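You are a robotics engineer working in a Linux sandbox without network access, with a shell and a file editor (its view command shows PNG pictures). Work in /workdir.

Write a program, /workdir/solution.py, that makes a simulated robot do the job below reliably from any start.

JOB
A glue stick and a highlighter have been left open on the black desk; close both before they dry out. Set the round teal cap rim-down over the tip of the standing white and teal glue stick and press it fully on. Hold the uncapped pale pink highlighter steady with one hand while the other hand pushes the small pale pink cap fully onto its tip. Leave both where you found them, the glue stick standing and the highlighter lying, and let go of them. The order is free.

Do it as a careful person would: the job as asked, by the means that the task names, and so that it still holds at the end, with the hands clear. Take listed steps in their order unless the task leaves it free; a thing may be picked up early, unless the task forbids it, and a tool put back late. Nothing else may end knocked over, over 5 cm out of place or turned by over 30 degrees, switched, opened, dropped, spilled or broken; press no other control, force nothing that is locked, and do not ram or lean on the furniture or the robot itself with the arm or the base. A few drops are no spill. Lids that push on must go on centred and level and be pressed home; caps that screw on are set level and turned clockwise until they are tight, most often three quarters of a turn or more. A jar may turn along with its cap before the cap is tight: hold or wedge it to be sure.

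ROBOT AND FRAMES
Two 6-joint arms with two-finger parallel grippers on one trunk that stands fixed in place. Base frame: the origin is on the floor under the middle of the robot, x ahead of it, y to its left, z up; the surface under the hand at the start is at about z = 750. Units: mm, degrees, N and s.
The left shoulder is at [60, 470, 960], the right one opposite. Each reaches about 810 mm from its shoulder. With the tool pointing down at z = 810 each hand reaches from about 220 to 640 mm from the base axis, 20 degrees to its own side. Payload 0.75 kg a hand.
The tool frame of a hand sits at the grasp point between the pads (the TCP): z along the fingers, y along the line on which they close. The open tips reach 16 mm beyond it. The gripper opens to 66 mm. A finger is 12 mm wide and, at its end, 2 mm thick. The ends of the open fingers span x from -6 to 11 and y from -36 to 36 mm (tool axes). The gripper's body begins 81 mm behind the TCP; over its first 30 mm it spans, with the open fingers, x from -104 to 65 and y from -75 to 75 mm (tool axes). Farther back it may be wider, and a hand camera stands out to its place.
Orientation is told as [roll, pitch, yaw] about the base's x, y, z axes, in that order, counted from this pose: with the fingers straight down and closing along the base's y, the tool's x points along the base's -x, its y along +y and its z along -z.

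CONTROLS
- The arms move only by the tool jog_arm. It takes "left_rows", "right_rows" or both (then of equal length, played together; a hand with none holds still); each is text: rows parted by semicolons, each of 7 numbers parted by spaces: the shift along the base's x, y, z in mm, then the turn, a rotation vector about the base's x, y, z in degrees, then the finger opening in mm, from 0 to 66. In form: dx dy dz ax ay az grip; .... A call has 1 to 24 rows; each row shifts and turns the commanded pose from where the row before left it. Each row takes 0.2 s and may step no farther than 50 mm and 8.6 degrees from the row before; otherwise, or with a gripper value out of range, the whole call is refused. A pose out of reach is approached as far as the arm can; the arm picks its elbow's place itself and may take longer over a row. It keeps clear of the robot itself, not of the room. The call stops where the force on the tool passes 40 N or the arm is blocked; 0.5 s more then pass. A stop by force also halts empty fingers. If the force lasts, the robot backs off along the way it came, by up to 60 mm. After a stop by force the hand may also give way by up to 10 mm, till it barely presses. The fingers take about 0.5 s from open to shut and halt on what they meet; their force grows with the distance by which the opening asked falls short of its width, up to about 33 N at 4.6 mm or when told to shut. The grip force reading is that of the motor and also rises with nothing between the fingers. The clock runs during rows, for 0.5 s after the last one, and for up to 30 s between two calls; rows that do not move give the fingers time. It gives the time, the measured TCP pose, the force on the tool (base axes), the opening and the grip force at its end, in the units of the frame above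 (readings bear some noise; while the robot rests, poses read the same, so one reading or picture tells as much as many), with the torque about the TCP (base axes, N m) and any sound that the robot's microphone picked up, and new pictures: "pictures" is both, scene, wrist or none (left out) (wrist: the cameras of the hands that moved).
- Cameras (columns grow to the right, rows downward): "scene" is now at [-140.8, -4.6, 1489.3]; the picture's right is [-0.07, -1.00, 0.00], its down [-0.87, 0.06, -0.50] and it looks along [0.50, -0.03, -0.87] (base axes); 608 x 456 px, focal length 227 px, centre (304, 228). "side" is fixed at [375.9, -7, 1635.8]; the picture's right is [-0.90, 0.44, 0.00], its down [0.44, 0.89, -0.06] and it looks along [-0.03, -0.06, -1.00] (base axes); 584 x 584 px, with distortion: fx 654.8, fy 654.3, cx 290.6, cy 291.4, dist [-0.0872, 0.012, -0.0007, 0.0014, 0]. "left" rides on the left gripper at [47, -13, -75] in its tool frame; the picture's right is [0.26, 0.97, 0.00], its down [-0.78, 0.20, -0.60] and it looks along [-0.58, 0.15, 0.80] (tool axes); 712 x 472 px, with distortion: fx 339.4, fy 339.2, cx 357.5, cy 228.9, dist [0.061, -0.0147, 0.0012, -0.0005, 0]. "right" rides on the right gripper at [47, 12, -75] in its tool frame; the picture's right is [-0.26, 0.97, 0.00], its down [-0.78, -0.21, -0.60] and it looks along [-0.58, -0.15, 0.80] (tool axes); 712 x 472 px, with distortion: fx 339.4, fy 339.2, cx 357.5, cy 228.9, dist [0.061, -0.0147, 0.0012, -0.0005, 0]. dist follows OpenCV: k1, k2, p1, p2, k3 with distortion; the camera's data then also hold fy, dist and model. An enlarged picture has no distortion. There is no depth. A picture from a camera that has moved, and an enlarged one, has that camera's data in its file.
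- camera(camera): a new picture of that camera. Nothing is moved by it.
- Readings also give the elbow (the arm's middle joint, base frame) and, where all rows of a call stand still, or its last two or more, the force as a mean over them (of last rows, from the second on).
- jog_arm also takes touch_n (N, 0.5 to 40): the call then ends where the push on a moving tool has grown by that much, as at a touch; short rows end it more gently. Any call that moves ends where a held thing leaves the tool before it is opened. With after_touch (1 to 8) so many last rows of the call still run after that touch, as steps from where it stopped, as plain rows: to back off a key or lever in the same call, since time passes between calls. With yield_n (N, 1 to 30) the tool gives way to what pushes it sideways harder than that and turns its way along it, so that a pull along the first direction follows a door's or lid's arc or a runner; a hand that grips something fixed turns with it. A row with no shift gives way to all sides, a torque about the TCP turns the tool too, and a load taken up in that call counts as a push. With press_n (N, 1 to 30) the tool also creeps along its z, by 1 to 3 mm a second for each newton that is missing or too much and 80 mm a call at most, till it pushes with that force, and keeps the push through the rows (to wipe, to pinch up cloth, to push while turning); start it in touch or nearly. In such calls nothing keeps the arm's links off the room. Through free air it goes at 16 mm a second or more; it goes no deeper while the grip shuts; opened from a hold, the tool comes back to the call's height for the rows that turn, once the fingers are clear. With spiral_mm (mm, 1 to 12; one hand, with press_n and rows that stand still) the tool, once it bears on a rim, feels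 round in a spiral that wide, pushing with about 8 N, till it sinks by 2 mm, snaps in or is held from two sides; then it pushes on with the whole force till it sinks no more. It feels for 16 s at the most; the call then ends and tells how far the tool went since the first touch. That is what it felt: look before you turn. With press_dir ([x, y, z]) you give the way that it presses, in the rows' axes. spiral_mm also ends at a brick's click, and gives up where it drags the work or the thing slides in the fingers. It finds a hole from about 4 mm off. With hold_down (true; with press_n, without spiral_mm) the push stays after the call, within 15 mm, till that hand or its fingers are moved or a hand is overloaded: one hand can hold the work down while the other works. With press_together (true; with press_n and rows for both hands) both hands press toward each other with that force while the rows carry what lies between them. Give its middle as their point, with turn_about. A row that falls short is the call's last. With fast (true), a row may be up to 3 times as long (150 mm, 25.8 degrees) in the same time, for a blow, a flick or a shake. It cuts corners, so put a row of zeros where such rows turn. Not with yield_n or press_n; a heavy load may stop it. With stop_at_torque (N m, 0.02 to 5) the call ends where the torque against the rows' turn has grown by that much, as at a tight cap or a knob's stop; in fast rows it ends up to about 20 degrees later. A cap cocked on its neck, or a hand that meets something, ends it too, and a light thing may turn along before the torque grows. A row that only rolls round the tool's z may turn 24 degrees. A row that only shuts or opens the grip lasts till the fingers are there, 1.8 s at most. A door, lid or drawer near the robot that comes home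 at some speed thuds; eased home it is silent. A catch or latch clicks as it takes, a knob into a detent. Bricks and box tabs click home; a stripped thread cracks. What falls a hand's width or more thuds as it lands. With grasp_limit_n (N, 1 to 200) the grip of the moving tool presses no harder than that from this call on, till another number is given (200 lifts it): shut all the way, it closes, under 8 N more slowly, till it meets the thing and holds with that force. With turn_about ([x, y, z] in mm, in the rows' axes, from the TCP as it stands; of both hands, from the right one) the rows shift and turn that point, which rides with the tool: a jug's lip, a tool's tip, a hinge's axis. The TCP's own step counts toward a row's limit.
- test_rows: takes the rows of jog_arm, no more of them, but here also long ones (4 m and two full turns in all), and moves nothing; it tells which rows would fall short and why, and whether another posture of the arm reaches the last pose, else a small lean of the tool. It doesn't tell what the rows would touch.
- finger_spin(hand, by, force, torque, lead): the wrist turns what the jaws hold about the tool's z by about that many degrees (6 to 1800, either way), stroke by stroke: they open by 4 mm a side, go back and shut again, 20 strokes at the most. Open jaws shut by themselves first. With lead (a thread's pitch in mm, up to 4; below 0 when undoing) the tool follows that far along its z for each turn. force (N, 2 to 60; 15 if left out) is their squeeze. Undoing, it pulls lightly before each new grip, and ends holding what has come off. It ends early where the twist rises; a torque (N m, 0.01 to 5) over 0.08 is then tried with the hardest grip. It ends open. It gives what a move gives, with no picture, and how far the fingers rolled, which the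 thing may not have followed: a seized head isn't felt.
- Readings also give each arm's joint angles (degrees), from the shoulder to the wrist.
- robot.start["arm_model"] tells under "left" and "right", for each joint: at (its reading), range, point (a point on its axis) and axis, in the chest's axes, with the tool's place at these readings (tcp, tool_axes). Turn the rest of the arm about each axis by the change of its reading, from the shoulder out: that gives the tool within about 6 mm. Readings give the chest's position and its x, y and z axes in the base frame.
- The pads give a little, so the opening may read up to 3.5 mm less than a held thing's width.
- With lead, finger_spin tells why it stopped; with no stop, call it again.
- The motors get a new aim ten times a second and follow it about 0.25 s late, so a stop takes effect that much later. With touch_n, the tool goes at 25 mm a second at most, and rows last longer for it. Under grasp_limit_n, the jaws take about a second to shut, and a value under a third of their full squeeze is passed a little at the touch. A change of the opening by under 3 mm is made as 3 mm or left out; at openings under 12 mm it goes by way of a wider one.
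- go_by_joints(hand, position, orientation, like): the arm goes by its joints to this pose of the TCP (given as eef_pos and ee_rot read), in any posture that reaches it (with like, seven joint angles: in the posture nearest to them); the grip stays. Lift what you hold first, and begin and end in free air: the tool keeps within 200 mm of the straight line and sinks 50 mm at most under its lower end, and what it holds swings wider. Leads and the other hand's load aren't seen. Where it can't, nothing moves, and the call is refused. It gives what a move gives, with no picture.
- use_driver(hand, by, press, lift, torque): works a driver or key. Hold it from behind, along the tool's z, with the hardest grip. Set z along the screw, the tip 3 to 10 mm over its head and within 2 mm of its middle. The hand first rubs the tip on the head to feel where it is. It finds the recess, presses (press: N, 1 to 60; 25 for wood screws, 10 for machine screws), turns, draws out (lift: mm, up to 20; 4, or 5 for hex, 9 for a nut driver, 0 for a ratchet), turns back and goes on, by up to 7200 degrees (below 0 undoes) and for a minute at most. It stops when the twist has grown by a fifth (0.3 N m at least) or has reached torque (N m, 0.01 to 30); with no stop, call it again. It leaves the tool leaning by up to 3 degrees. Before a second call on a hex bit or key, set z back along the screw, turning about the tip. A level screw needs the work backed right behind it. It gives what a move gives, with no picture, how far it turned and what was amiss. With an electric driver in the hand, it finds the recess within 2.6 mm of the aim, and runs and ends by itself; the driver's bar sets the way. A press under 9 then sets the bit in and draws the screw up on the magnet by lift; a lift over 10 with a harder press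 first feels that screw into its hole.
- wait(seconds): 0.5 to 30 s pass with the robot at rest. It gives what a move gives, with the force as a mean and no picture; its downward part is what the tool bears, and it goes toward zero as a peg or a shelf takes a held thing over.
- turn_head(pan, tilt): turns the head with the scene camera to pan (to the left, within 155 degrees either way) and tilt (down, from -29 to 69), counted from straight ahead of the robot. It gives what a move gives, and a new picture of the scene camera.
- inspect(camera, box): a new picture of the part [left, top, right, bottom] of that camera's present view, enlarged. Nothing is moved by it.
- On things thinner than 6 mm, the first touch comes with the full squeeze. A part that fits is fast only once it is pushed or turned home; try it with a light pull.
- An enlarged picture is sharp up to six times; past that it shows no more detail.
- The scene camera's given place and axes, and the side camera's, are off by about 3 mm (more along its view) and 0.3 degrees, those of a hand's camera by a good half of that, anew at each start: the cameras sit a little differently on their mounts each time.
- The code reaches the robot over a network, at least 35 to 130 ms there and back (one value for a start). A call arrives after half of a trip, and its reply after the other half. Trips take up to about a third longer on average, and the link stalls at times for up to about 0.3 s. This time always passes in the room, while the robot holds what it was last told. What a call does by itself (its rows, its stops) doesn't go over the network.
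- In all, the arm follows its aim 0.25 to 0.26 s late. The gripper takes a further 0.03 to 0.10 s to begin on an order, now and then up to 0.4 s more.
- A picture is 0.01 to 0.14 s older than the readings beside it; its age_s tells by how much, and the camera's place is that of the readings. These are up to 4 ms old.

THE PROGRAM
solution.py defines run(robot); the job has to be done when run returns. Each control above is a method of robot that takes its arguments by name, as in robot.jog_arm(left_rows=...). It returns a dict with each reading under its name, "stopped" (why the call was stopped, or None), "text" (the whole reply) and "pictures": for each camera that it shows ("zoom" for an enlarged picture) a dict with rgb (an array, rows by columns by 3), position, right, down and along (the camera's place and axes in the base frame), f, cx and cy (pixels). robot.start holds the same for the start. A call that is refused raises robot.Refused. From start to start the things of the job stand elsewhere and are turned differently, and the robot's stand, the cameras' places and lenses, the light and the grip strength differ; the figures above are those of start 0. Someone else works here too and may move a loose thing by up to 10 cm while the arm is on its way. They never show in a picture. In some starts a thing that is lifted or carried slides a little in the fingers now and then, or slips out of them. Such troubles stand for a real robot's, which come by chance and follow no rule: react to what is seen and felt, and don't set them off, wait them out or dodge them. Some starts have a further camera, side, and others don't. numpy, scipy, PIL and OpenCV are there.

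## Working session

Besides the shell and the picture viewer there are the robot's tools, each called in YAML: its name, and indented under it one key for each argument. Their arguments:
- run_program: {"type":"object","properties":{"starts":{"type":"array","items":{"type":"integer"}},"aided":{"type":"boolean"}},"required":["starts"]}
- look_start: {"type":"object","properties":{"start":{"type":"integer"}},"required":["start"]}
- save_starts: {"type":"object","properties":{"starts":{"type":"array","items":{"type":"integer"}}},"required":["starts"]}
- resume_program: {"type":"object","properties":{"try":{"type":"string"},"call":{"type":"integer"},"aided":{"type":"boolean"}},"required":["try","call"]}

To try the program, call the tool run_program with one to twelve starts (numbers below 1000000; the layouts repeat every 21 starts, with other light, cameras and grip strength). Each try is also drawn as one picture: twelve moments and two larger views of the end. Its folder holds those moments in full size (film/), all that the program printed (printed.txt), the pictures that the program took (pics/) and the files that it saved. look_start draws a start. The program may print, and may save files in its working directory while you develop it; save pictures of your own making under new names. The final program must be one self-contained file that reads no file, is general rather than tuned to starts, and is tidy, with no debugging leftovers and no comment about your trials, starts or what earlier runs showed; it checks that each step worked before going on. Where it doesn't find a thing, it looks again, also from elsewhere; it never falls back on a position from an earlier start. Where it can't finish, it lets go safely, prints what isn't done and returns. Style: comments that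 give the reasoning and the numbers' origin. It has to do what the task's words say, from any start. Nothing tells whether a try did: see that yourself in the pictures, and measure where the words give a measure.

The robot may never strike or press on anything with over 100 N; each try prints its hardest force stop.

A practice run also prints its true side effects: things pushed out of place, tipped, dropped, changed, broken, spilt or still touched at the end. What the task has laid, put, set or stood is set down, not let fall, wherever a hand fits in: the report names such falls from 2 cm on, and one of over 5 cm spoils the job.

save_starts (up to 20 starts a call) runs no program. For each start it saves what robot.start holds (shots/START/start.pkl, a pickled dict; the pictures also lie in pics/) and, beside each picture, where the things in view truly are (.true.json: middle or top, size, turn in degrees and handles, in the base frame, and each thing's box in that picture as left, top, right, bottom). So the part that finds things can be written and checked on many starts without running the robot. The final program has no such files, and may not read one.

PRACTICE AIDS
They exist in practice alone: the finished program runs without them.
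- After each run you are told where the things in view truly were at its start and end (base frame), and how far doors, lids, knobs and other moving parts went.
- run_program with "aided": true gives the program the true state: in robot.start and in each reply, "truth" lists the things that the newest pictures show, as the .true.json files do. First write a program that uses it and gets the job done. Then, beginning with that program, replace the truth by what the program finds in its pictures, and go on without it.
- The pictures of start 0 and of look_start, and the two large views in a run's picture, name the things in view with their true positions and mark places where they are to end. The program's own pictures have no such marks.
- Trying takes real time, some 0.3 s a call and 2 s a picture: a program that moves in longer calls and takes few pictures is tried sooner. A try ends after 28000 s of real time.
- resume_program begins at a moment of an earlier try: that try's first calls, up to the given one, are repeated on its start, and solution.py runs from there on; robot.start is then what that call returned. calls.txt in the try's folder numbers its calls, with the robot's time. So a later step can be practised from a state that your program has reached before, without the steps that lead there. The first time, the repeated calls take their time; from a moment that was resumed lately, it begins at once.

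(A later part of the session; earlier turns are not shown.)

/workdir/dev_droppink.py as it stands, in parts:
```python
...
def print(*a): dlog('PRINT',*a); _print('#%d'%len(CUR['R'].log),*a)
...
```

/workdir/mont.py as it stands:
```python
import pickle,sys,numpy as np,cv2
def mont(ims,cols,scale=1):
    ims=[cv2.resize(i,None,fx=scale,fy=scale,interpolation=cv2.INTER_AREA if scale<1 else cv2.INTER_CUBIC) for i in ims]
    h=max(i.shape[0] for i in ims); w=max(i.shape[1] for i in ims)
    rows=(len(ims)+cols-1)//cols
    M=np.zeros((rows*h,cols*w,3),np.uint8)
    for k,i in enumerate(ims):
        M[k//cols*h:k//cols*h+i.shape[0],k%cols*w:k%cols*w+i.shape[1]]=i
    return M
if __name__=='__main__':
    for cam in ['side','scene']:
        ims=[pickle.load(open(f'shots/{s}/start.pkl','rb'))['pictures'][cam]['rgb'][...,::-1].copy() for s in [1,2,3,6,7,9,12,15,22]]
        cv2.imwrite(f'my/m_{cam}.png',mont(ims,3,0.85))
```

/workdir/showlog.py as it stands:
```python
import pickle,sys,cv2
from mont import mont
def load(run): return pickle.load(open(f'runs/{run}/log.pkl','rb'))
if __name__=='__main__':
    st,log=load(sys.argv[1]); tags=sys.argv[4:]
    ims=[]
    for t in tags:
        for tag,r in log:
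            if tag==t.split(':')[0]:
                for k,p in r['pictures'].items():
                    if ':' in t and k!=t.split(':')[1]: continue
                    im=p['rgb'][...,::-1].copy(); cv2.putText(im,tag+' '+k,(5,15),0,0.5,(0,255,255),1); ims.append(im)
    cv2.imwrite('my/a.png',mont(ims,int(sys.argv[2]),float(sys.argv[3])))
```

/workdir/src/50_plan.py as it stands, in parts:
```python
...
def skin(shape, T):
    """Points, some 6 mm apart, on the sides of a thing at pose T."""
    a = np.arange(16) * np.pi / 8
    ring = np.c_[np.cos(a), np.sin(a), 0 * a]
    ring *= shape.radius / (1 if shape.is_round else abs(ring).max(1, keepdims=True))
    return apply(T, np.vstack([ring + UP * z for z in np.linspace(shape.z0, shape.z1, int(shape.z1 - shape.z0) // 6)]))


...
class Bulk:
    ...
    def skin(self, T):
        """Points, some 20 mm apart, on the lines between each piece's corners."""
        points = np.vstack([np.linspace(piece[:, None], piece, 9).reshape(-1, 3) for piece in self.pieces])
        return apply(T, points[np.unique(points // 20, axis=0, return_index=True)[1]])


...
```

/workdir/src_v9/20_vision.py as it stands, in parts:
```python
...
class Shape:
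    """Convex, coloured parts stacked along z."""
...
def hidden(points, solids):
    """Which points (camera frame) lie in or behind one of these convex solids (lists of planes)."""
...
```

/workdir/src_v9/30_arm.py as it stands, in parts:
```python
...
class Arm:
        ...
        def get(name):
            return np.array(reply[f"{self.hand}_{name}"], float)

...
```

```bash
cd /workdir && cat src/20_vision.py
```

```text
# ---------------------------------------------------------------- the shapes of the four things

def rod(width, z0, z1, bevel0=0.0, bevel1=0.0):
    """Corners of a bevelled cylinder along z."""
    a = np.linspace(0, 2 * np.pi, 72, endpoint=False)
    r = width / 2
    rings = [(r - bevel0, z0), (r, z0 + bevel0), (r, z1 - bevel1), (r - bevel1, z1)]
    return np.vstack([np.c_[k * np.cos(a), k * np.sin(a), np.full(len(a), z)] for k, z in rings])


def bar(wx, wy, z0, z1, radius):
    """Corners of a box along z with rounded edges."""
    ball = np.array([unit(v) for v in itertools.product(range(4), repeat=3) if max(v) == 3])
    corner = ball * radius + np.array([wx, wy, z1 - z0]) / 2 - radius
    return np.vstack([corner * s for s in itertools.product((-1, 1), repeat=3)]) + [0, 0, (z0 + z1) / 2]


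def box(xs, ys, zs):
    return np.array(list(itertools.product(xs, ys, zs)), float)


class Shape:
    """Convex, coloured parts stacked along z."""

    def __init__(self, parts, is_round):
        self.parts, self.is_round = parts, is_round
        corners = np.vstack([v for _, v in parts])
        self.z0, self.z1 = corners[:, 2].min(), corners[:, 2].max()
        self.radius = corners[:, 1].max()
        self.middle = np.array([0, 0, (self.z0 + self.z1) / 2])
        self.bounds = box((-self.radius, self.radius), (-self.radius, self.radius), (self.z0, self.z1))


# Sizes in mm, measured on the parts. Each has z toward its closed end or tip. The origin is a
# cap's rim, the glue stick's foot, and the highlighter's shoulder, where its cap comes to sit.
STICK_SHOULDER = 61.8
STICK_BODY = [("white", rod(25.15, 0, 15.8, 0.3, 0.3)), ("teal", rod(23.9, 15.8, 19.8)),
              ("white", rod(24.65, 19.8, 59.8)), ("teal", rod(24.3, 59.8, STICK_SHOULDER, 0, 0.6))]
STICK = Shape(STICK_BODY + [("teal", rod(19.0, STICK_SHOULDER, 76.4, 0, 0.6)),
                            ("white", rod(16.1, 76.4, 82.0, 0, 0.35))], True)
TEAL_CAP = Shape([("teal", rod(25.27, 0, 35, 0.1, 1.1))], True)
PEN_BODY = [("pink", bar(12, 12, -129, 0, 1.3))]
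PEN = Shape(PEN_BODY + [("pink", rod(7.0, 0, 13.9, 0, 0.4)), ("pink", bar(2, 4, 13.9, 22, 0.3))], False)
PINK_CAP = Shape([("pink", bar(12, 12, 0, 35.7, 1.3))], False)
CLOSED_STICK = Shape(STICK_BODY + [("teal", TEAL_CAP.parts[0][1] + STICK_SHOULDER * UP)], True)
CLOSED_PEN = Shape([("pink", bar(12, 12, -129, 35.7, 1.3))], False)


# ---------------------------------------------------------------- fitting a shape to a picture

def ramp(x, low, high):
    return np.clip((x - low) / (high - low), 0, 1)


def sample(image, at):
    return map_coordinates(image, at.T[::-1], order=0).T


class View:
    """An enlarged picture (these have no distortion) and how teal, pink or white each pixel is."""

    def __init__(self, picture):
        self.rgb = picture["rgb"].astype(np.float32)
        self.size = np.array(self.rgb.shape[1::-1])
        self.f = picture["f"]
        self.centre = np.array([picture["cx"], picture["cy"]]) - 0.5
        self.T = camera_pose(picture)
        smooth = cv2.GaussianBlur(self.rgb, (0, 0), 0.8)
        self.light, peak = smooth.min(2), smooth.max(2)
        self.dark = max(10.0, min(80.0, np.percentile(self.light, 30)))      # the desk's level
        # The black desk and hands take a tint from the light, the camera and what lies near them.
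        # It is taken out of the dark pixels only: the bright pink is too pale to bear that.
        tint = np.median(smooth[peak <= np.percentile(peak, 25)], 0) + 3
        tint = np.clip(tint / tint.mean() - 1, -0.12, 0.12)
        shade = 1 - ramp(peak, 1.3 * self.dark + 5, 2 * self.dark + 15)
        r, g, b = (smooth / (1 + tint * shade[..., None])).transpose(2, 0, 1)
        teal = ramp((np.minimum(g, b) - r) / (np.maximum(g, b) + 15), 0.08, 0.2)
        # Beige has red over green too, but also green over blue; lit pink may burn out to white.
        pink = np.maximum(ramp(r - g - 0.6 * np.maximum(g - b, 0), 4 + 0.015 * r, 10 + 0.035 * r), ramp(r, 240, 250))
        white = ramp(self.light, 1.2 * self.dark + 8, 1.7 * self.dark + 20) * (1 - teal)
        self.colour = {"teal": teal, "pink": pink, "white": white}

    def pixels(self, points):
        return points[..., :2] / points[..., 2:] * self.f + self.centre

    def ray(self, pixel):
        return unit(np.r_[(pixel - self.centre) / self.f, 1])


def camera_pose(picture):
    axes = np.array([picture["right"], picture["down"], picture["along"]]).T
    return pose(picture["position"], Rotation.from_matrix(axes).as_matrix())


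def hidden(points, solids):
    """Which points (camera frame) lie in or behind one of these convex solids (lists of planes)."""
    out = np.zeros(len(points), bool)
    for planes in solids:
        rate = points @ planes[:, :3].T
        t = -planes[:, 3] / np.where(abs(rate) < 1e-9, 1e-9, rate)
        enter = np.where(rate < 0, t, 0).max(1)
        leave = np.where(rate >= 0, t, 1).min(1)
        out |= np.maximum(enter, 0) < np.minimum(leave, 1)
    return out


class Outline:
    """Points, `step` pixels apart, where a shape at pose C (camera frame) shows an edge."""

    def __init__(self, view, shape, C, solids, step):
        hulls = []
        for _, corners in shape.parts:
            # A long part may pass beside the lens: cut it off 20 mm in front of it.
            corners = corners.copy()
            short = np.clip(20 - apply(C, corners)[:, 2], 0, None)
            corners[:, 2] += short / (C[2, 2] if abs(C[2, 2]) > 0.05 else 1)
            u = view.pixels(apply(C, corners))
            ring = cv2.convexHull(u.astype(np.float32), returnPoints=False)[:, 0]
            ring = np.r_[ring, ring[0]]
            edge = np.diff(u[ring], axis=0)
            length = np.linalg.norm(edge, axis=1) + 1e-9
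            hulls.append((corners[ring], u[ring], np.c_[edge[:, 1], -edge[:, 0]] / length[:, None], length))

        def depth(k, at):
            _, u, normal, length = hulls[k]
            return ((u[:-1] * normal).sum(1) - at @ normal.T)[:, length > 1e-3].min(1)

        # Of stacked parts, the one nearer to the lens along the axis hides the other.
        eye = inv(C)[2, 3]
        away = [max(v[:, 2].min() - eye, eye - v[:, 2].max(), 0) for _, v in shape.parts]
        found = []
        for k, (colour, _) in enumerate(shape.parts):
            corners, _, normal, length = hulls[k]
            run = np.r_[0, np.cumsum(length)]
            t = np.arange(step / 2, min(run[-1], 20000), step)
            i = np.searchsorted(run, t) - 1
            z = apply(C, corners)[:, 2]
            w = (t - run[i]) / length[i]
            w = (w * z[i] / (w * z[i] + (1 - w) * z[i + 1]))[:, None]
            X, n = corners[i] * (1 - w) + corners[i + 1] * w, normal[i]
            if shape.is_round and len(hulls) == 1 and 0 < unit(inv(C)[:3, 3] - [0, 0, shape.z1])[2] < 0.42:
                # Gloss pales an end face seen at under 25 degrees: use its near edge, not its far one.
                X[X[:, 2] > shape.z1 - 0.01, :2] *= -1
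            at = view.pixels(apply(C, X))
            keep = ((at > -view.size / 3) & (at < view.size * 4 / 3)).all(1) & ~hidden(apply(C, X), solids)
            beyond = np.full(len(at), "", "U5")
            for j in sorted(set(range(len(hulls))) - {k}, key=lambda j: -away[j]):
                if away[j] < away[k]:
                    keep &= (depth(j, at) < -1.5) & (depth(j, at + 3 * n) < 0)
                else:
                    beyond[depth(j, at + 2 * n) > 0] = shape.parts[j][0]
            keep &= beyond != colour
            # Teal is the surest colour, so an edge between white and teal counts as the teal's.
            flip = beyond == "teal"
            found.append((X[keep], np.where(flip[:, None], -n, n)[keep], np.where(flip, "teal", colour)[keep]))
        self.points, self.normals, self.colours = (np.concatenate(v) for v in zip(*found))


def find_edges(view, line, C, reach):
    """For each outline point the nearest good edge along its normal: pixel, in view, found."""
    n, rows = line.normals, np.arange(len(line.points))
    at = view.pixels(apply(C, line.points))
    s = np.arange(-reach - 7, reach + 8.0)
    across = np.c_[-n[:, 1], n[:, 0]][:, None, None] * np.array([-1.5, 0, 1.5])[:, None]
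    grid = (at[:, None] + s[:, None] * n[:, None])[:, :, None] + across
    in_view = ((grid >= 0) & (grid <= view.size - 1)).all((1, 2, 3))

    def profile(image):
        return map_coordinates(image, [grid[..., 1], grid[..., 0]], order=1).mean(2)

    own = np.zeros(grid.shape[:2])
    for colour in set(line.colours):
        own += profile(view.colour[colour]) * (line.colours == colour)[:, None]
    # Gloss greys a part's very edge, so its colour only vouches for an edge; the slope places it.
    inner = np.max([np.roll(own, k, 1) for k in range(2, 7)], 0)
    outer = np.mean([np.roll(own, -k, 1) for k in range(2, 5)], 0)
    rgb = np.stack([profile(view.rgb[..., c]) for c in range(3)], -1)
    step = np.roll(rgb, 1, 1) - np.roll(rgb, -1, 1)
    slope = np.linalg.norm(step, axis=2)
    peak = (slope >= np.roll(slope, 1, 1)) & (slope >= np.roll(slope, -1, 1)) & (abs(s) <= reach)
    score = peak * slope / (slope + 25) * inner * (1 - 0.75 * outer)
    best = np.maximum(np.argmax(score * np.exp(-0.5 * (s / (1.2 * reach)) ** 2), 1), 2)
    near = best[:, None] + np.arange(-2, 3)
    weight = (step[rows[:, None], near] * step[rows, best][:, None]).sum(-1)
    weight = np.clip(weight - 0.4 * weight[:, 2:3], 0, None)
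    offset = (weight * s[near]).sum(1) / (weight.sum(1) + 1e-9)
    return at + offset[:, None] * n, in_view, in_view & (score[rows, best] > 0.1)


class Fit:
    """A shape's pose C in the camera frame, and the share of its outline that was found.

    `cov` is what the picture alone leaves open, and `rest` the step by which it would go on.
    """

    def __init__(self, C, share=0.0, cov=None, rest=None):
        self.C, self.share, self.cov, self.rest = C, share, cov, rest


def refine(view, shape, C, solids, guess, trust, reaches):
    """Robust least squares on the edges within these reaches (mm), held to a guess by `trust`."""
    for mm in reaches:
        distance = apply(C, shape.middle)[2]
        if distance < 25:
            return Fit(C)
        reach = int(np.clip(mm * view.f / distance, 3, 60))
        line = Outline(view, shape, C, solids, np.clip(view.f / distance * 0.6, 2, 5))
        if len(line.points) < 12:
            return Fit(C)
        at, in_view, found = find_edges(view, line, C, reach)
        if found.sum() < 12:
            return Fit(C)
        X, n, at = line.points[found], line.normals[found], at[found]
        scale = max(0.7, reach / 3)
        for _ in range(5):
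            P = apply(C, X)
            miss = ((view.pixels(P) - at) * n).sum(1)
            pull = np.c_[n, -(n * P[:, :2]).sum(1) / P[:, 2]] * view.f / P[:, 2:]
            J = np.c_[pull, np.radians(np.cross(P - C[:3, 3], pull))]
            # Neighbouring points share their errors, so each counts as twice the scale off.
            w = 1 / (1 + (miss / scale) ** 2) ** 2 / (2 * scale) ** 2
            known = J.T @ (J * w[:, None])
            d = -np.linalg.solve(known + trust, J.T @ (w * miss) + trust @ np.r_[between(guess, C)])
            C = nudge(C, d[:3], d[3:])
    if in_view.sum() < 25:      # too little of it is in view to vouch for it
        return Fit(C)
    cov = np.linalg.inv(known + 1e-4 * np.eye(6))
    rest = -cov @ J.T @ (w * miss) - d
    if shape.is_round:
        cov[3:, 3:] += 1e4 * np.outer(C[:3, 2], C[:3, 2])
    return Fit(C, (1 / (1 + (miss / 1.3) ** 2)).sum() / in_view.sum(), cov, rest)


def slide(view, shape, C, solids, reach, spins):
    """The pose, shifted by up to `reach` pixels and spun in the picture, whose outline fits best."""
    middle = apply(C, shape.middle)
    gap = max(1.5, 1.5 * view.f / max(middle[2], 50))
    steps = np.arange(-reach, reach + 1, max(1, gap / 1.2, reach / 40))
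    shifts = np.stack(np.meshgrid(steps, steps), -1).reshape(-1, 2)
    soft = {c: cv2.GaussianBlur(view.colour[c], (0, 0), gap / 1.5) for c, _ in shape.parts}
    best, best_pose = 0, C
    for spin in spins:
        B = nudge(C, turn=unit(middle) * spin, about=middle)
        line = Outline(view, shape, B, solids, max(3, 1.5 * gap))
        if not len(line.points):
            continue
        at = view.pixels(apply(B, line.points))
        total = np.zeros(len(shifts))
        for colour in set(line.colours):
            mine = line.colours == colour
            inner, outer = (map_coordinates(soft[colour], (at[mine] + k * gap * line.normals[mine]
                                                           + shifts[:, None]).T[::-1], order=0, cval=np.nan)
                            for k in (-1, 1))
            # A point without an edge costs, or a bar would slide along to bring more of it in view.
            total += np.nansum(inner - outer - 0.3, 0)
        if total.max() > best:
            anchor = np.clip(at, 0, view.size).mean(0)
            turn = swing(view.ray(anchor), view.ray(anchor + shifts[np.argmax(total)]))
            best, best_pose = total.max(), pose(axes=rot(turn)) @ B
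    return best_pose


def locate(view, shape, guess, spread, solids):
    """Fits a shape to a picture, from a guess at its pose whose covariance is `spread`."""
    trust = np.linalg.inv(4 * spread + np.eye(6))
    mm, degrees = (np.sqrt(np.linalg.eigvalsh(M)[-1]) for M in (spread[:3, :3], spread[3:5, 3:5]))
    fine = (1.5, 1, 0.6, 0.4, 0.4)
    fits = [refine(view, shape, guess, solids, guess, trust, fine)]
    if fits[0].share < 0.9:
        reach = min((3 * mm + 2) / max(apply(guess, shape.middle)[2], 50), 0.35) * view.f
        C = slide(view, shape, guess, solids, reach, min(degrees + 2, 6) * np.array([0, -1, 1, -2, 2]))
        fits.append(refine(view, shape, C, solids, guess, trust, (4, 4, 2.5) * int(mm > 2) + fine))
    best = max(fits, key=lambda fit: fit.share)
    if not shape.is_round and 0.3 < best.share < 0.95:
        # A square bar has nearly the same outline when rolled a little, or when shifted till the
        # near edge of its end face passes for the far one: try both, either way.
        for change in (-10 * best.C[:3, 2], 10 * best.C[:3, 2]):
            fits.append(refine(view, shape, nudge(best.C, turn=change), solids, guess, trust, fine))
            if mm > 5:
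                fits.append(refine(view, shape, nudge(best.C, change), solids, guess, trust, (4, 4, 2.5) + fine))
    return max(fits, key=lambda fit: fit.share)


def search(view, shape, poses, spots, solids):
    """The likeliest of these poses, moved to any of these spots: those with the shape's colours
    inside their outline and not outside it, where the dark desk should be."""
    to_camera = inv(view.T)
    dark = 1 - ramp(view.rgb.max(2), 1.5 * view.dark + 15, 2.2 * view.dark + 30)
    likely = np.max([view.colour[colour] for colour, _ in shape.parts], 0) > 0.4
    if not shape.is_round:      # there is much pink paper about, but not with the desk close by
        likely &= cv2.blur(dark, (41, 41)) > 0.15
    middles = apply(to_camera, spots + apply(poses[0], shape.middle))
    spots = spots[sample(likely, view.pixels(middles)) & (middles[:, 2] > 50) & ~hidden(middles, solids)]
    scores = np.zeros((len(poses), len(spots)))
    tiles = spots // 150      # within such a tile a thing is seen from much the same side
    for tile in np.unique(tiles, axis=0):
        here = (tiles == tile).all(1)
        for score, T in zip(scores, poses):
            C = to_camera @ nudge(T, spots[here].mean(0))
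            gap = 3 * view.f / apply(C, shape.middle)[2]      # 3 mm, in pixels
            edge = Outline(view, shape, C, [], 2 * gap)
            at = view.pixels(apply(to_camera, spots[here, None] + apply(T, edge.points)))
            for colour in set(edge.colours):
                mine, image = edge.colours == colour, view.colour[colour]
                inner, outer = (at[:, mine] + k * gap * edge.normals[mine] for k in (-1, 1))
                fit = sample(image, inner) * (1 - sample(image, outer)) * (0.25 + 0.75 * sample(dark, outer))
                score[here] += fit.sum(1) / len(mine)
    best = []
    while len(best) < 3 and scores.max(initial=0) > 0.3:
        k, spot = np.unravel_index(scores.argmax(), scores.shape)
        best.append(nudge(poses[k], spots[spot]))
        scores[:, np.linalg.norm(spots - spots[spot], axis=1) < 20] = 0
    return best


def shows_hole(view, shape, C, z):
    """Whether a round cap's end at z is open: part of a bore is under half as bright as its rim."""
    ring, light = rod(2 * shape.radius, z, z), view.rgb.sum(2)
    *disc, rim = (sample(light, view.pixels(apply(C, ring * [k, k, 1]))) for k in (0.15, 0.3, 0.45, 0.6, 0.86))
    return np.percentile(disc, 10) < 0.55 * np.median(rim)
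```

```bash
cd /workdir && ls; ls -d */042* 2>/dev/null | head -20; cat show.sh; cat showfits.py; cat benchall.sh; cat pk.py; cat first.py
```

```text
__pycache__
b1.txt
b2.txt
bench.py
benchall.sh
bias.py
bias2.py
build.sh
calib0.py
cmpset.py
dbg.py
dev_base.py
dev_deaf.py
dev_droppink.py
dev_log.py
dev_move.py
dev_run.py
dev_side.py
devlib.py
e1.py
e2.py
e3.py
e4.py
e5.py
e6.py
ed.py
evalset.py
exp.py
exp_pick.py
first.py
lat.py
ls_truth.py
mate.sh
mkset.py
mont.py
my
pecks.py
picks.py
pics
pk.py
runs
shots
show.sh
showfits.py
showlog.py
solution.py
src
src_v1
src_v2
src_v3
src_v4
src_v5
src_v6
src_v7
src_v8
src_v9
start0
steps.py
t1.py
t10.py
t11.py
t12.py
t13.py
t14.py
t15.py
t16.py
t17.py
t18.py
t19.py
t2.py
t20.py
t21.py
t22.py
t23.py
t24.py
t25.py
t26.py
t27.py
t28.py
t29.py
t3.py
t30.py
t31.py
t32.py
t33.py
t34.py
t35.py
t36.py
t37.py
t38.py
t39.py
t4.py
t40.py
t41.py
t42.py
t43.py
t44.py
t45.py
t46.py
t5.py
t6.py
t7.py
t8.py
t9.py
verdict.py
vis_dev.py
runs/042_start66
runs/042_start69
runs/042_start73
runs/042_start81
runs/042_start83
runs/042_start84
runs/042_start86
runs/042_start87
runs/042_start88
runs/042_start89
#!/bin/bash
cut -c1-175 /workdir/runs/$1/dev.txt | sed 's/  */ /g' | awk -F'[# ]' -v a=$2 -v b=$3 '$2>=a && $2<=b' | grep -v RIM
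from devlib import *
# usage: showfits.py RUN cols scale n n n ...   (call numbers; none = all)
st,log=load(sys.argv[1]); want=[int(v) for v in sys.argv[4:]]; ims=[]
for k,(tag,r) in enumerate(log,1):
    if want and k not in want: continue
    for cam,p in r['pictures'].items():
        im=p['rgb'][...,::-1].copy()
        if 'fits' in r:
            v=View(p)
            for f in r['fits']:
                sh=Shape(f["shape"],"teal" in [c for c,_ in f["shape"]]); im=draw(v,sh,f['C'],f['solids'],im)
            if '-m' in __import__('os').environ.get('OPT',''):
                g=np.stack(np.meshgrid(np.arange(0,v.size[0],8),np.arange(0,v.size[1],8)),-1).reshape(-1,2)
                P=np.c_[(g-v.centre)/v.f,np.ones(len(g))]*400
                for u in g[hidden(P,r['fits'][0]['solids'][:4])]: im[u[1],u[0]]=(255,255,0)
        cv2.putText(im,'#%d '%k+' '.join('%.2f'%f['share'] for f in r.get('fits',[])),(5,22),0,0.8,(0,255,255),2); ims.append(im)
cv2.imwrite('my/a.png',mont(ims,int(sys.argv[2]),float(sys.argv[3])))
#!/bin/bash
# usage: benchall.sh MODE [layouts]
cd /workdir; M=$1; shift; L=${@:-$(seq 0 20)}; A=(); B=(); i=0
for n in $L; do if (( i++ % 2 )); then A+=($n); else B+=($n); fi; done
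OMP_NUM_THREADS=1 timeout 560 python3 bench.py $M ${A[@]} > b1.txt 2>&1 &
OMP_NUM_THREADS=1 timeout 560 python3 bench.py $M ${B[@]} > b2.txt 2>&1; wait; sort -n b1.txt b2.txt | sed -E "s/ (teal|pink) [0-9]+ let_go//g; s/ wait\[[0-9 -]*\]//g; s/Beginning anew: //g" | cut -c1-${W:-250}
# every go at the glue tip: last look above the tip, predicted offset after the step that reaches it, outcome
import re,glob,sys,numpy as np
np.set_printoptions(precision=2,suppress=True,linewidth=200)
def nums(s): return [float(v) for v in re.findall(r'-?\d+\.?\d*(?:e-?\d+)?',s)]
R=[]; per=[]
for d in sorted(sum((glob.glob(f'runs/{p}_start*') for p in sys.argv[1:]),[])):
    try: L=open(d+'/dev.txt').read().split('\n')
    except: continue
    on=False
    for l in L:
        if '> cap_on' in l: on='glue' in l; hand=l.split()[3][0]; seq=[]; M=None; continue
        if on and ' go ' in l and 'rim' in l:
            r=np.array(nums(l.split('rim')[1])[:3])
            if M is None and np.linalg.norm(r[:2])>8: f=-r[:2]/np.linalg.norm(r[:2]); M=np.array([f,[-f[1],f[0]]])*[[1],[1 if hand=='l' else -1]]
            last=r
        if on and 'RIM' in l and l.split()[1]==hand and M is not None:
            v=nums(l.split('RIM')[1]); seq.append(np.r_[M@v[:2],v[2],M@last[:2]])
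        if on and ('> press' in l or 'PRINT' in l):
            on=False
            if len(seq)<3: continue
            S=np.array(seq); z=S[:,2]; n=0
            for i in range(1,len(S)):
                if z[i-1]>20.7 and z[i]<=20.7:
                    j=i
                    while j<len(S) and 17.3<z[j]<=20.7: j+=1
                    ok=j==len(S) or z[j]<=17.3
                    w=(z[i-1]-20.2)/(z[i-1]-z[i])
                    at=S[i-1,:2]*(1-min(w,1))+S[i,3:5]*min(w,1)
                    R.append(np.r_[n,at,ok,j-i]); n+=1
            per.append((d[5:],n,'press' in l))
R=np.array(R); print(len(R),'goes',R[:,3].mean()); print([p[1] for p in per])
for a,b in ((0,1),(1,2),(2,4),(4,8),(8,16),(16,99)):
    X=R[(R[:,0]>=a)&(R[:,0]<b)]; print('go',a,b,len(X),'p %.2f'%X[:,3].mean(),'mean',X[:,1:3].mean(0),'sd',X[:,1:3].std(0))
E=[-9,-2.25,-1.5,-.75,0,.75,1.5,9]; F=[-9,-1,-.4,.4,1,9]
print('rows forward',E,'cols lateral',F)
for a,b in zip(E,E[1:]):
    print('%5.2f'%a,*['%3d/%-3d'%(X[:,3].sum(),len(X)) for c,e in zip(F,F[1:]) for X in [R[(R[:,1]>=a)&(R[:,1]<b)&(R[:,2]>=c)&(R[:,2]<e)]]])
print('entered at once',((R[:,3]==1)&(R[:,4]==0)).sum(),'after a stay',((R[:,3]==1)&(R[:,4]>0)).sum())
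# share and doubt at the first hand-camera looks at the base in each cap_on
import sys,glob,re
for d in sorted(sum([glob.glob('runs/%s*'%a) for a in sys.argv[1:]],[])):
    L=open(d+'/dev.txt').read().split('\n'); out=[]
    for i,l in enumerate(L):
        m=re.match(r'#\d+ > cap_on (\w+) (.*)',l)
        if m:
            h,b=m.group(1)[0],m.group(2); got=[]
            for k in L[i+1:]:
                if 'PRINT' in k or len(got)==3: break
                mm=re.match(r'#(\d+)\s+%s %s\s+(ok|NO) ([\d.]+) n\d+ \[(.*?)\]'%(h,b),k)
                if mm: got.append('%s%s/%.0f'%('' if mm.group(2)=='ok' else '!',mm.group(3),sum(float(v)**2 for v in mm.group(4).split())**.5))
            out.append(b[:4]+' '+' '.join(got))
    print(d[5:],' | '.join(out))
```

```bash
cd /workdir && cp -r src src_v10 && cat devlib.py | head -30; grep -n "has been moved" runs/04*/dev.txt runs/03*/dev.txt | cut -c1-150 | head -40
```

```text
import glob,pickle,sys,time
for _f in sorted(glob.glob('/workdir/%s/*.py'%__import__('os').environ.get('SRC','src'))): exec(compile(open(_f).read(),_f,'exec'))
from showlog import load
from mont import mont
np.set_printoptions(precision=2,suppress=True,linewidth=170)
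SH={'glue stick':STICK,'glue stick cap':TEAL_CAP,'highlighter':PEN,'highlighter cap':PINK_CAP}
def true_pose(t):
    c=np.array(t['centre'])
    if t['name']=='highlighter':
        R=rot([0,0,t['yaw']+90])@rot([0,90,0]); return pose(c+R[:,2]*53.5,R)
    return pose([c[0],c[1],750],rot([0,0,t['yaw']]))
def draw(view,shape,C,solids=(),im=None,col=(0,255,255)):
    im=np.ascontiguousarray(view.rgb[...,::-1]).astype(np.uint8) if im is None else im
    try:
        l=Outline(view,shape,C,solids,5)
        at,iv,ok=find_edges(view,l,C,3)
    except Exception: return im
    for u,a,o in zip(view.pixels(apply(C,l.points)),at,ok):
        cv2.circle(im,tuple(int(v) for v in u*16),12,(0,255,0) if o and np.linalg.norm(u-a)<1.2 else (0,0,255),-1,cv2.LINE_AA,4)
    return im
def plot(series,w=620,h=150,title=''):
    im=np.full((h,w,3),255,np.uint8); lo=min(np.nanmin(s) for s in series); hi=max(np.nanmax(s) for s in series)+1e-9
    cols=[(200,80,0),(0,100,255),(0,160,0),(160,0,160)]
    for s,c in zip(series,cols):
        pts=np.c_[45+np.arange(len(s))*(w-50)/max(1,len(s)-1),h-8-(np.array(s)-lo)/(hi-lo)*(h-16)]
        cv2.polylines(im,[(pts*16).astype(np.int32)],False,c,1,cv2.LINE_AA,4)
        for p in pts: cv2.circle(im,tuple(int(v*16) for v in p),24,c,-1,cv2.LINE_AA,4)
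    cv2.putText(im,'%.2f'%hi,(0,12),0,.4,(0,0,0)); cv2.putText(im,'%.2f'%lo,(0,h-4),0,.4,(0,0,0)); cv2.putText(im,title,(0,h//2),0,.4,(0,0,0))
    return im
runs/042_start86/dev.txt:998:#611 PRINT Beginning anew: the glue stick has been moved.
runs/042_start86/dev.txt:1068:#669 PRINT Beginning anew: the glue stick has been moved.
runs/042_start86/dev.txt:1142:#731 PRINT Beginning anew: the glue stick has been moved.
runs/042_start86/dev.txt:1220:#797 PRINT Beginning anew: the glue stick has been moved.
runs/042_start86/dev.txt:1296:#862 PRINT Beginning anew: the glue stick has been moved.
runs/042_start86/dev.txt:1369:#923 PRINT Beginning anew: the glue stick has been moved.
runs/042_start86/dev.txt:1444:#987 PRINT Beginning anew: the glue stick has been moved.
runs/042_start86/dev.txt:1518:#1050 PRINT Beginning anew: the glue stick has been moved.
runs/042_start86/dev.txt:1596:#1117 PRINT Beginning anew: the glue stick has been moved.
runs/042_start86/dev.txt:1666:#1175 PRINT Beginning anew: the glue stick has been moved.
runs/042_start86/dev.txt:1678:#1183 PRINT While letting go: the glue stick has been moved.
runs/042_start86/dev.txt:1746:#1240 PRINT Beginning anew: the glue stick has been moved.
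runs/042_start86/dev.txt:1758:#1248 PRINT While letting go: the glue stick has been moved.
runs/042_start86/dev.txt:1823:#1301 PRINT Beginning anew: the glue stick has been moved.
runs/042_start86/dev.txt:1835:#1309 PRINT While letting go: the glue stick has been moved.
```

```bash
cd /workdir && cat bench.py dev_move.py
```

```text
# kinematic bench for the planner: perfect sight, perfect arms; reports clearances
from devlib import *
import json,os
TRIES=3
import devlib; devlib.TRIES=4
TN={'glue stick':'glue stick','teal cap':'glue stick cap','highlighter':'highlighter','pink cap':'highlighter cap'}
def layout(n):
    tr={}
    for m in (n,n+21):
        for f in glob.glob('shots/%d/pics/*.true.json'%m):
            j=json.load(open(f))
            for t in (j if isinstance(j,list) else j['things']): tr.setdefault(t['name'],t)
    P={k:true_pose(tr[v]) for k,v in TN.items() if v in tr}
    c=apply(P['highlighter'],PEN.middle)*[1,1,0]+[0,0,750]
    P.setdefault('teal cap',pose(c+[159,158,0])); P.setdefault('pink cap',pose(c+[53,10,0],rot([0,0,45])))
    return P
OVS=pickle.load(open('my/ov.pkl','rb'))
EDGE=110
class Bench(Job):
    def __init__(s,n,P):
        class Fake: start=pickle.load(open('shots/%d/start.pkl'%n,'rb'))
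        Job.__init__(s,Fake); s.P0=P; s.nclosed=P.get('closed',0); s.steps=[]; s.near={}; s.OV=View(OVS[n]); s.overview=s.OV; s.phase=''; s.top=0; s.keep={}
        for t in s.things: s.keep[t]=P[t.name]
        for a in s.arms.values(): s.patch(a)
    def note(s,a):
        b=Bulk(a.gap,a.load.shape,a.load.place) if a.load else Bulk(a.gap)
        for t in s.things:
            if t.place is None or t is a.load or t.holder or t is s.target: continue
            pts=apply(inv(a.T),skin(t.shape,t.T)); d=min((pts@e[:,:3].T+e[:,3]).max(1).min() for e in b.planes)
            if d<s.near.get(t.name,(99,))[0]: s.near[t.name]=(round(d),s.phase)
        o,=[x for x in s.arms.values() if x is not a]
        if s.phase not in('cap_on','let_go'):
            pts=apply(inv(a.T),Bulk(o.gap).skin(o.T)); d=min((pts@e[:,:3].T+e[:,3]).max(1).min() for e in b.planes)
            if d<s.near.get('hand',(99,))[0]: s.near['hand']=(round(d),s.phase)
        if a.load: s.top=max(s.top,apply(a.load.T,a.load.shape.bounds)[:,2].min()-DESK)
    target=None
    def patch(s,a):
        def follow(path,push=0):
            for T in path:
                if a.load: T=nudge(T,UP*max(0,DESK-apply(T@a.load.place,skin(a.load.shape,np.eye(4)))[:,2].min()))
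                a.q,miss=a.solve(T,a.q); s.note(a)
                if miss>3: s.steps.append('MISS%d'%miss)
            if np.any(push): a.heard_snap=True
        def swing_to(q):
            w=list(a.way(a.q,q,2+int(abs(q-a.q).max()/35)))
            for u,v in zip(w,w[1:]):
                if (v<a.range[:,0]).any() or (v>a.range[:,1]).any(): s.steps.append('RANGE')
                for p in np.linspace(u,v,8): a.q=p; s.note(a)
        def grip(o): a.opening=o; a.gap=o if o else 2*s.target.shape.radius-1.3
        a.follow,a.swing_to,a.grip=follow,swing_to,grip
    def look(s,name,things,*a,**k): return things
    def watch(s): pass
    def survey(s,things):
        s.overview=s.OV
        for t in things:
            if t.place is None: s.put(t,s.keep[t],np.ones(6))
            if not t.taken: s.home[t]=s.P0.get(t.name+' home',t.T)
        if s.P0.pop('closed',0):
            for b,sh in ((s.stick,CLOSED_STICK),(s.pen,CLOSED_PEN))[:s.nclosed]: s.closed.add(b); b.shape=sh; s.caps[b].place=None
    def pick(s,arm,thing,G,q,far):
        s.steps.append('%s:%s@%d%s'%(arm.hand[0],thing.name[:4],round(angle(G[:3,2],-UP)),'/%d'%G[2,3] if G[2,3]<-40 else '')); s.phase='pick'; s.target=thing; Job.pick(s,arm,thing,G,q,far); s.phase=''
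    def travel(s,arm,q):
        p,t=s.phase,s.target; s.phase='travel'; s.target=None; Job.travel(s,arm,q); s.phase,s.target=p,t
    def cap_on(s,arm,base,*a):
        s.phase='cap_on'; s.target=base; Job.cap_on(s,arm,base,*a); s.steps.append('on%s e%d'%(np.round(base.T[:2,3]).astype(int),arm.q[2])); s.phase=''
    def let_go(s,arm):
        if s.phase!='cap_on': s.target=arm.load
        else: s.keep['c']=arm.load; arm.load.shape=Shape([('teal',rod(1,0,12))],True)
        t=arm.load; s.phase='let_go'; Job.let_go(s,arm); s.phase=''
        if 100<angle(t.T[:3,2],UP)<140: t.place=resting(t.shape,90,heading(t.T[:3,2]),apply(t.T,t.shape.middle)*[1,1,0]); s.steps.append('tip')
    def lower(s,arm,T): s.phase='lower'; s.target=None; Job.lower(s,arm,T); s.phase=''
    def stand_by(s,arm): Job.stand_by(s,arm); s.steps.append('wait%s'%np.round(arm.T[:3,3]).astype(int))
def go(n,P,tag=''):
    import devlib
    W=Bench(n,P); t0=time.time(); out=[]; devlib.print=lambda *a: out.append(a[0].replace('there is no safe way to','no way').replace('highlighter','pen')[:70])
    W.work()
    for b in (W.stick,W.pen):
        d=np.linalg.norm(apply(b.T-W.home[b],b.shape.middle)); a=angle(b.T[:3,2],W.home[b][:3,2])
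        if d>3 or a>3: W.steps.append('%s off %d/%d'%(b.name[:4],d,a))
    print(n,tag,'|',' '.join(W.steps).replace('  ',' ').replace('[ ','['),'|',' '.join('%s %d %s'%(k[:4],*v) for k,v in W.near.items() if v[0]<25),'| top %d %.0fs'%(W.top,time.time()-t0),sorted(set(out)) or '',flush=True)
if __name__=='__main__':
    for n in [int(v) for v in sys.argv[2:]]:
        rng=np.random.default_rng([int(os.environ.get('SEED',0)),n])
        P={k:nudge(T,rng.normal(0,1,3)*[1,1,0]) for k,T in layout(n).items()}; tag=''
        M=sys.argv[1]; SHP={k:SH[v] for k,v in TN.items()}
        if M!='-':
            name={'t':'teal cap','p':'pink cap','h':'highlighter','H':'highlighter','s':'glue stick'}[M[0]]; sh=SHP[name]
            if M[1]!='m': P[name+' home']=P[name]
            P['closed']={'h':1,'p':1,'H':2,'s':1}.get(M[0],0) if M[1]!='m' else 0
            if M[0]=='H': sh=CLOSED_PEN
            others=np.vstack([skin(SHP[k],P[k]) for k in TN if k!=name])
            c=apply(P['highlighter'],PEN.middle)*[1,1,0]
            while 1:
                h=rng.uniform(0,360); mid=apply(P[name],sh.middle)*[1,1,0]
                if M[1]=='m': T=nudge(P[name],rot(UP*h)@[rng.uniform(40,100),0,0])
                else: T=resting(sh,90 if M[1]=='l' else 180,h,mid+np.clip(rng.normal(0,40,3),-80,80)*[1,1,0])
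                side=(apply(T,sh.middle)-c)@unit([-1,1,0])
                if (M[0]!='h' or np.linalg.norm(skin(sh,T)-P['pink cap'][:3,3],axis=1).min()>28) and np.linalg.norm(skin(sh,T)[::7,None]-others,axis=2).min()>(25 if M[1]=='m' else 3) and -90<side<EDGE: break
            P[name]=T; tag='%s h%d'%(np.round(apply(T,sh.middle)[:2]).astype(int),h)
        go(n,P,tag)


# ---- dev: pretend that things were moved, by shifting the belief
_round=Job.look_round; _watch=Desk.watch
def dev_round(W):
    _round(W)
    rng=CUR.setdefault('mrng',np.random.default_rng(int(abs(W.arms['left'].rest.sum())*10)))
    todo=CUR.setdefault('todo',[W.teal_cap,W.stick,W.pink_cap,W.pen]); CUR['skip']=None
    stage=[t for t in todo if (t in (W.teal_cap,W.stick))==(W.stick not in W.closed)]
    if stage and stage[0].place is not None:
        t=stage[0]; todo.remove(t)
        for _ in range(200):
            d=rot(UP*rng.uniform(0,360))@[rng.uniform(30,100),0,0]; T=nudge(t.place,d)
            if np.linalg.norm(skin(t.shape,T)[::5,None]-W.others(t)[::3],axis=2).min()>25 and apply(T,t.shape.middle)[0]>280: break
        t.place=T; W.home[t]=T; late=rng.random()<LATE; CUR['skip']=t if late else None
        print('SHIFT',t.name,np.round(d),'late' if late else '')
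def dev_watch(W):
    t=CUR.get('skip')
    if t is None: return _watch(W)
    keep=W.things; W.things=[x for x in keep if x is not t]+[t]; place=t.place; look=W.look
    W.look=lambda name,things,*a,**k: things if things==[t] else look(name,things,*a,**k)
    try: _watch(W)
    finally: W.things=keep; del W.look
Job.look_round=dev_round; Desk.watch=dev_watch; LATE=0.5
```

```bash
cd /workdir && cat > t47.py <<'E'
from devlib import *
st,log=load('042_start86')
for k in (609,610,611,667,668,669,729,730,731,1181,1182,1183):
    r=log[k-1][1]
    for f in r.get('fits',[]):
        sh=Shape(f["shape"],"teal" in [c for c,_ in f["shape"]])
        print(k,f['thing'],f['cam'],'%.2f'%f['share'],f['ok'],'sight guess %.2f fit %.2f'%tuple(1-hidden(skin(sh,C),f['solids']).mean() for C in (f['guess'],f['C'])))
E
OMP_NUM_THREADS=1 python3 t47.py; ./show.sh 042_start86 600 612
```

```text
609 glue stick scene 0.00 False sight guess 0.09 fit 0.09
611 glue stick scene 0.81 True sight guess 0.14 fit 0.09
667 glue stick scene 0.00 False sight guess 0.09 fit 0.09
669 glue stick scene 0.84 True sight guess 0.09 fit 0.09
729 glue stick scene 0.00 False sight guess 0.10 fit 0.10
731 glue stick scene 0.84 True sight guess 0.15 fit 0.09
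1181 glue stick scene 0.36 False sight guess 0.93 fit 0.93
1183 glue stick scene 0.91 True sight guess 0.82 fit 0.79
#600 l pink cap ok 0.95 n100 [-0.1 -0.1 0.2] [0.7 0. 0.1] doubt [1.4 0.7] err [-1. 1. -0.2] tilt 0
#601 l grip 0 gap 10.9 33.0
#602 l pink cap ok 0.84 n100 [-1.5 0.1 -0.2] [ 0.4 -0.1 -0. ] doubt [2.2 2. ] err [-0.9 1.1 -0.1] tilt 0
#602 > stand_by left
#602 > travel left
#603 l go [ 416.8 -102.8 873.5] err [ 0.7 1.4 -5.3 0.5 0.2 0. ] F [-0.9 0.4 -8.2] gap 10.9 
#604 l swung [645.4 88.9 927.9] q [32.6 49.4 48. -0.7 42.4 -3.4] off [ 0.3 -0.7 0.7 1.9 -2.8 3.4] t 432.9
#605 l go [643.7 94. 821.5] err [-1.8 2.1 2.8 -0.2 -0.3 0.1] F [0.1 0.3 5.2] gap 10.9 
#605 > pick right highlighter
#606 r grip 32.0 gap 31.9 0.1
#606 > travel right
#608 r swung [386.2 -94.6 864.1] q [46.4 34.7 76.2 6. 70.8 8. ] off [ 2.7 0.4 -0.3 -6.1 -0.6 -3.7] t 438.8
#608 > watch
#609 s glue stick NO 0.00 n100 [ 0. -0.1 0. ] [-0. 0.4 0.4] doubt [1.5 0.2] err [-0.6 1. 7.4] tilt 0
#611 s glue stick ok 0.81 n100 [ 4.1 -0. 0. ] [-0. -0.3 -0.2] doubt [4.2 0.2] err [-25. 3.2 7.4] tilt 0
#611 PRINT Beginning anew: the glue stick has been moved.
#611 > recover
#611 > travel right
```

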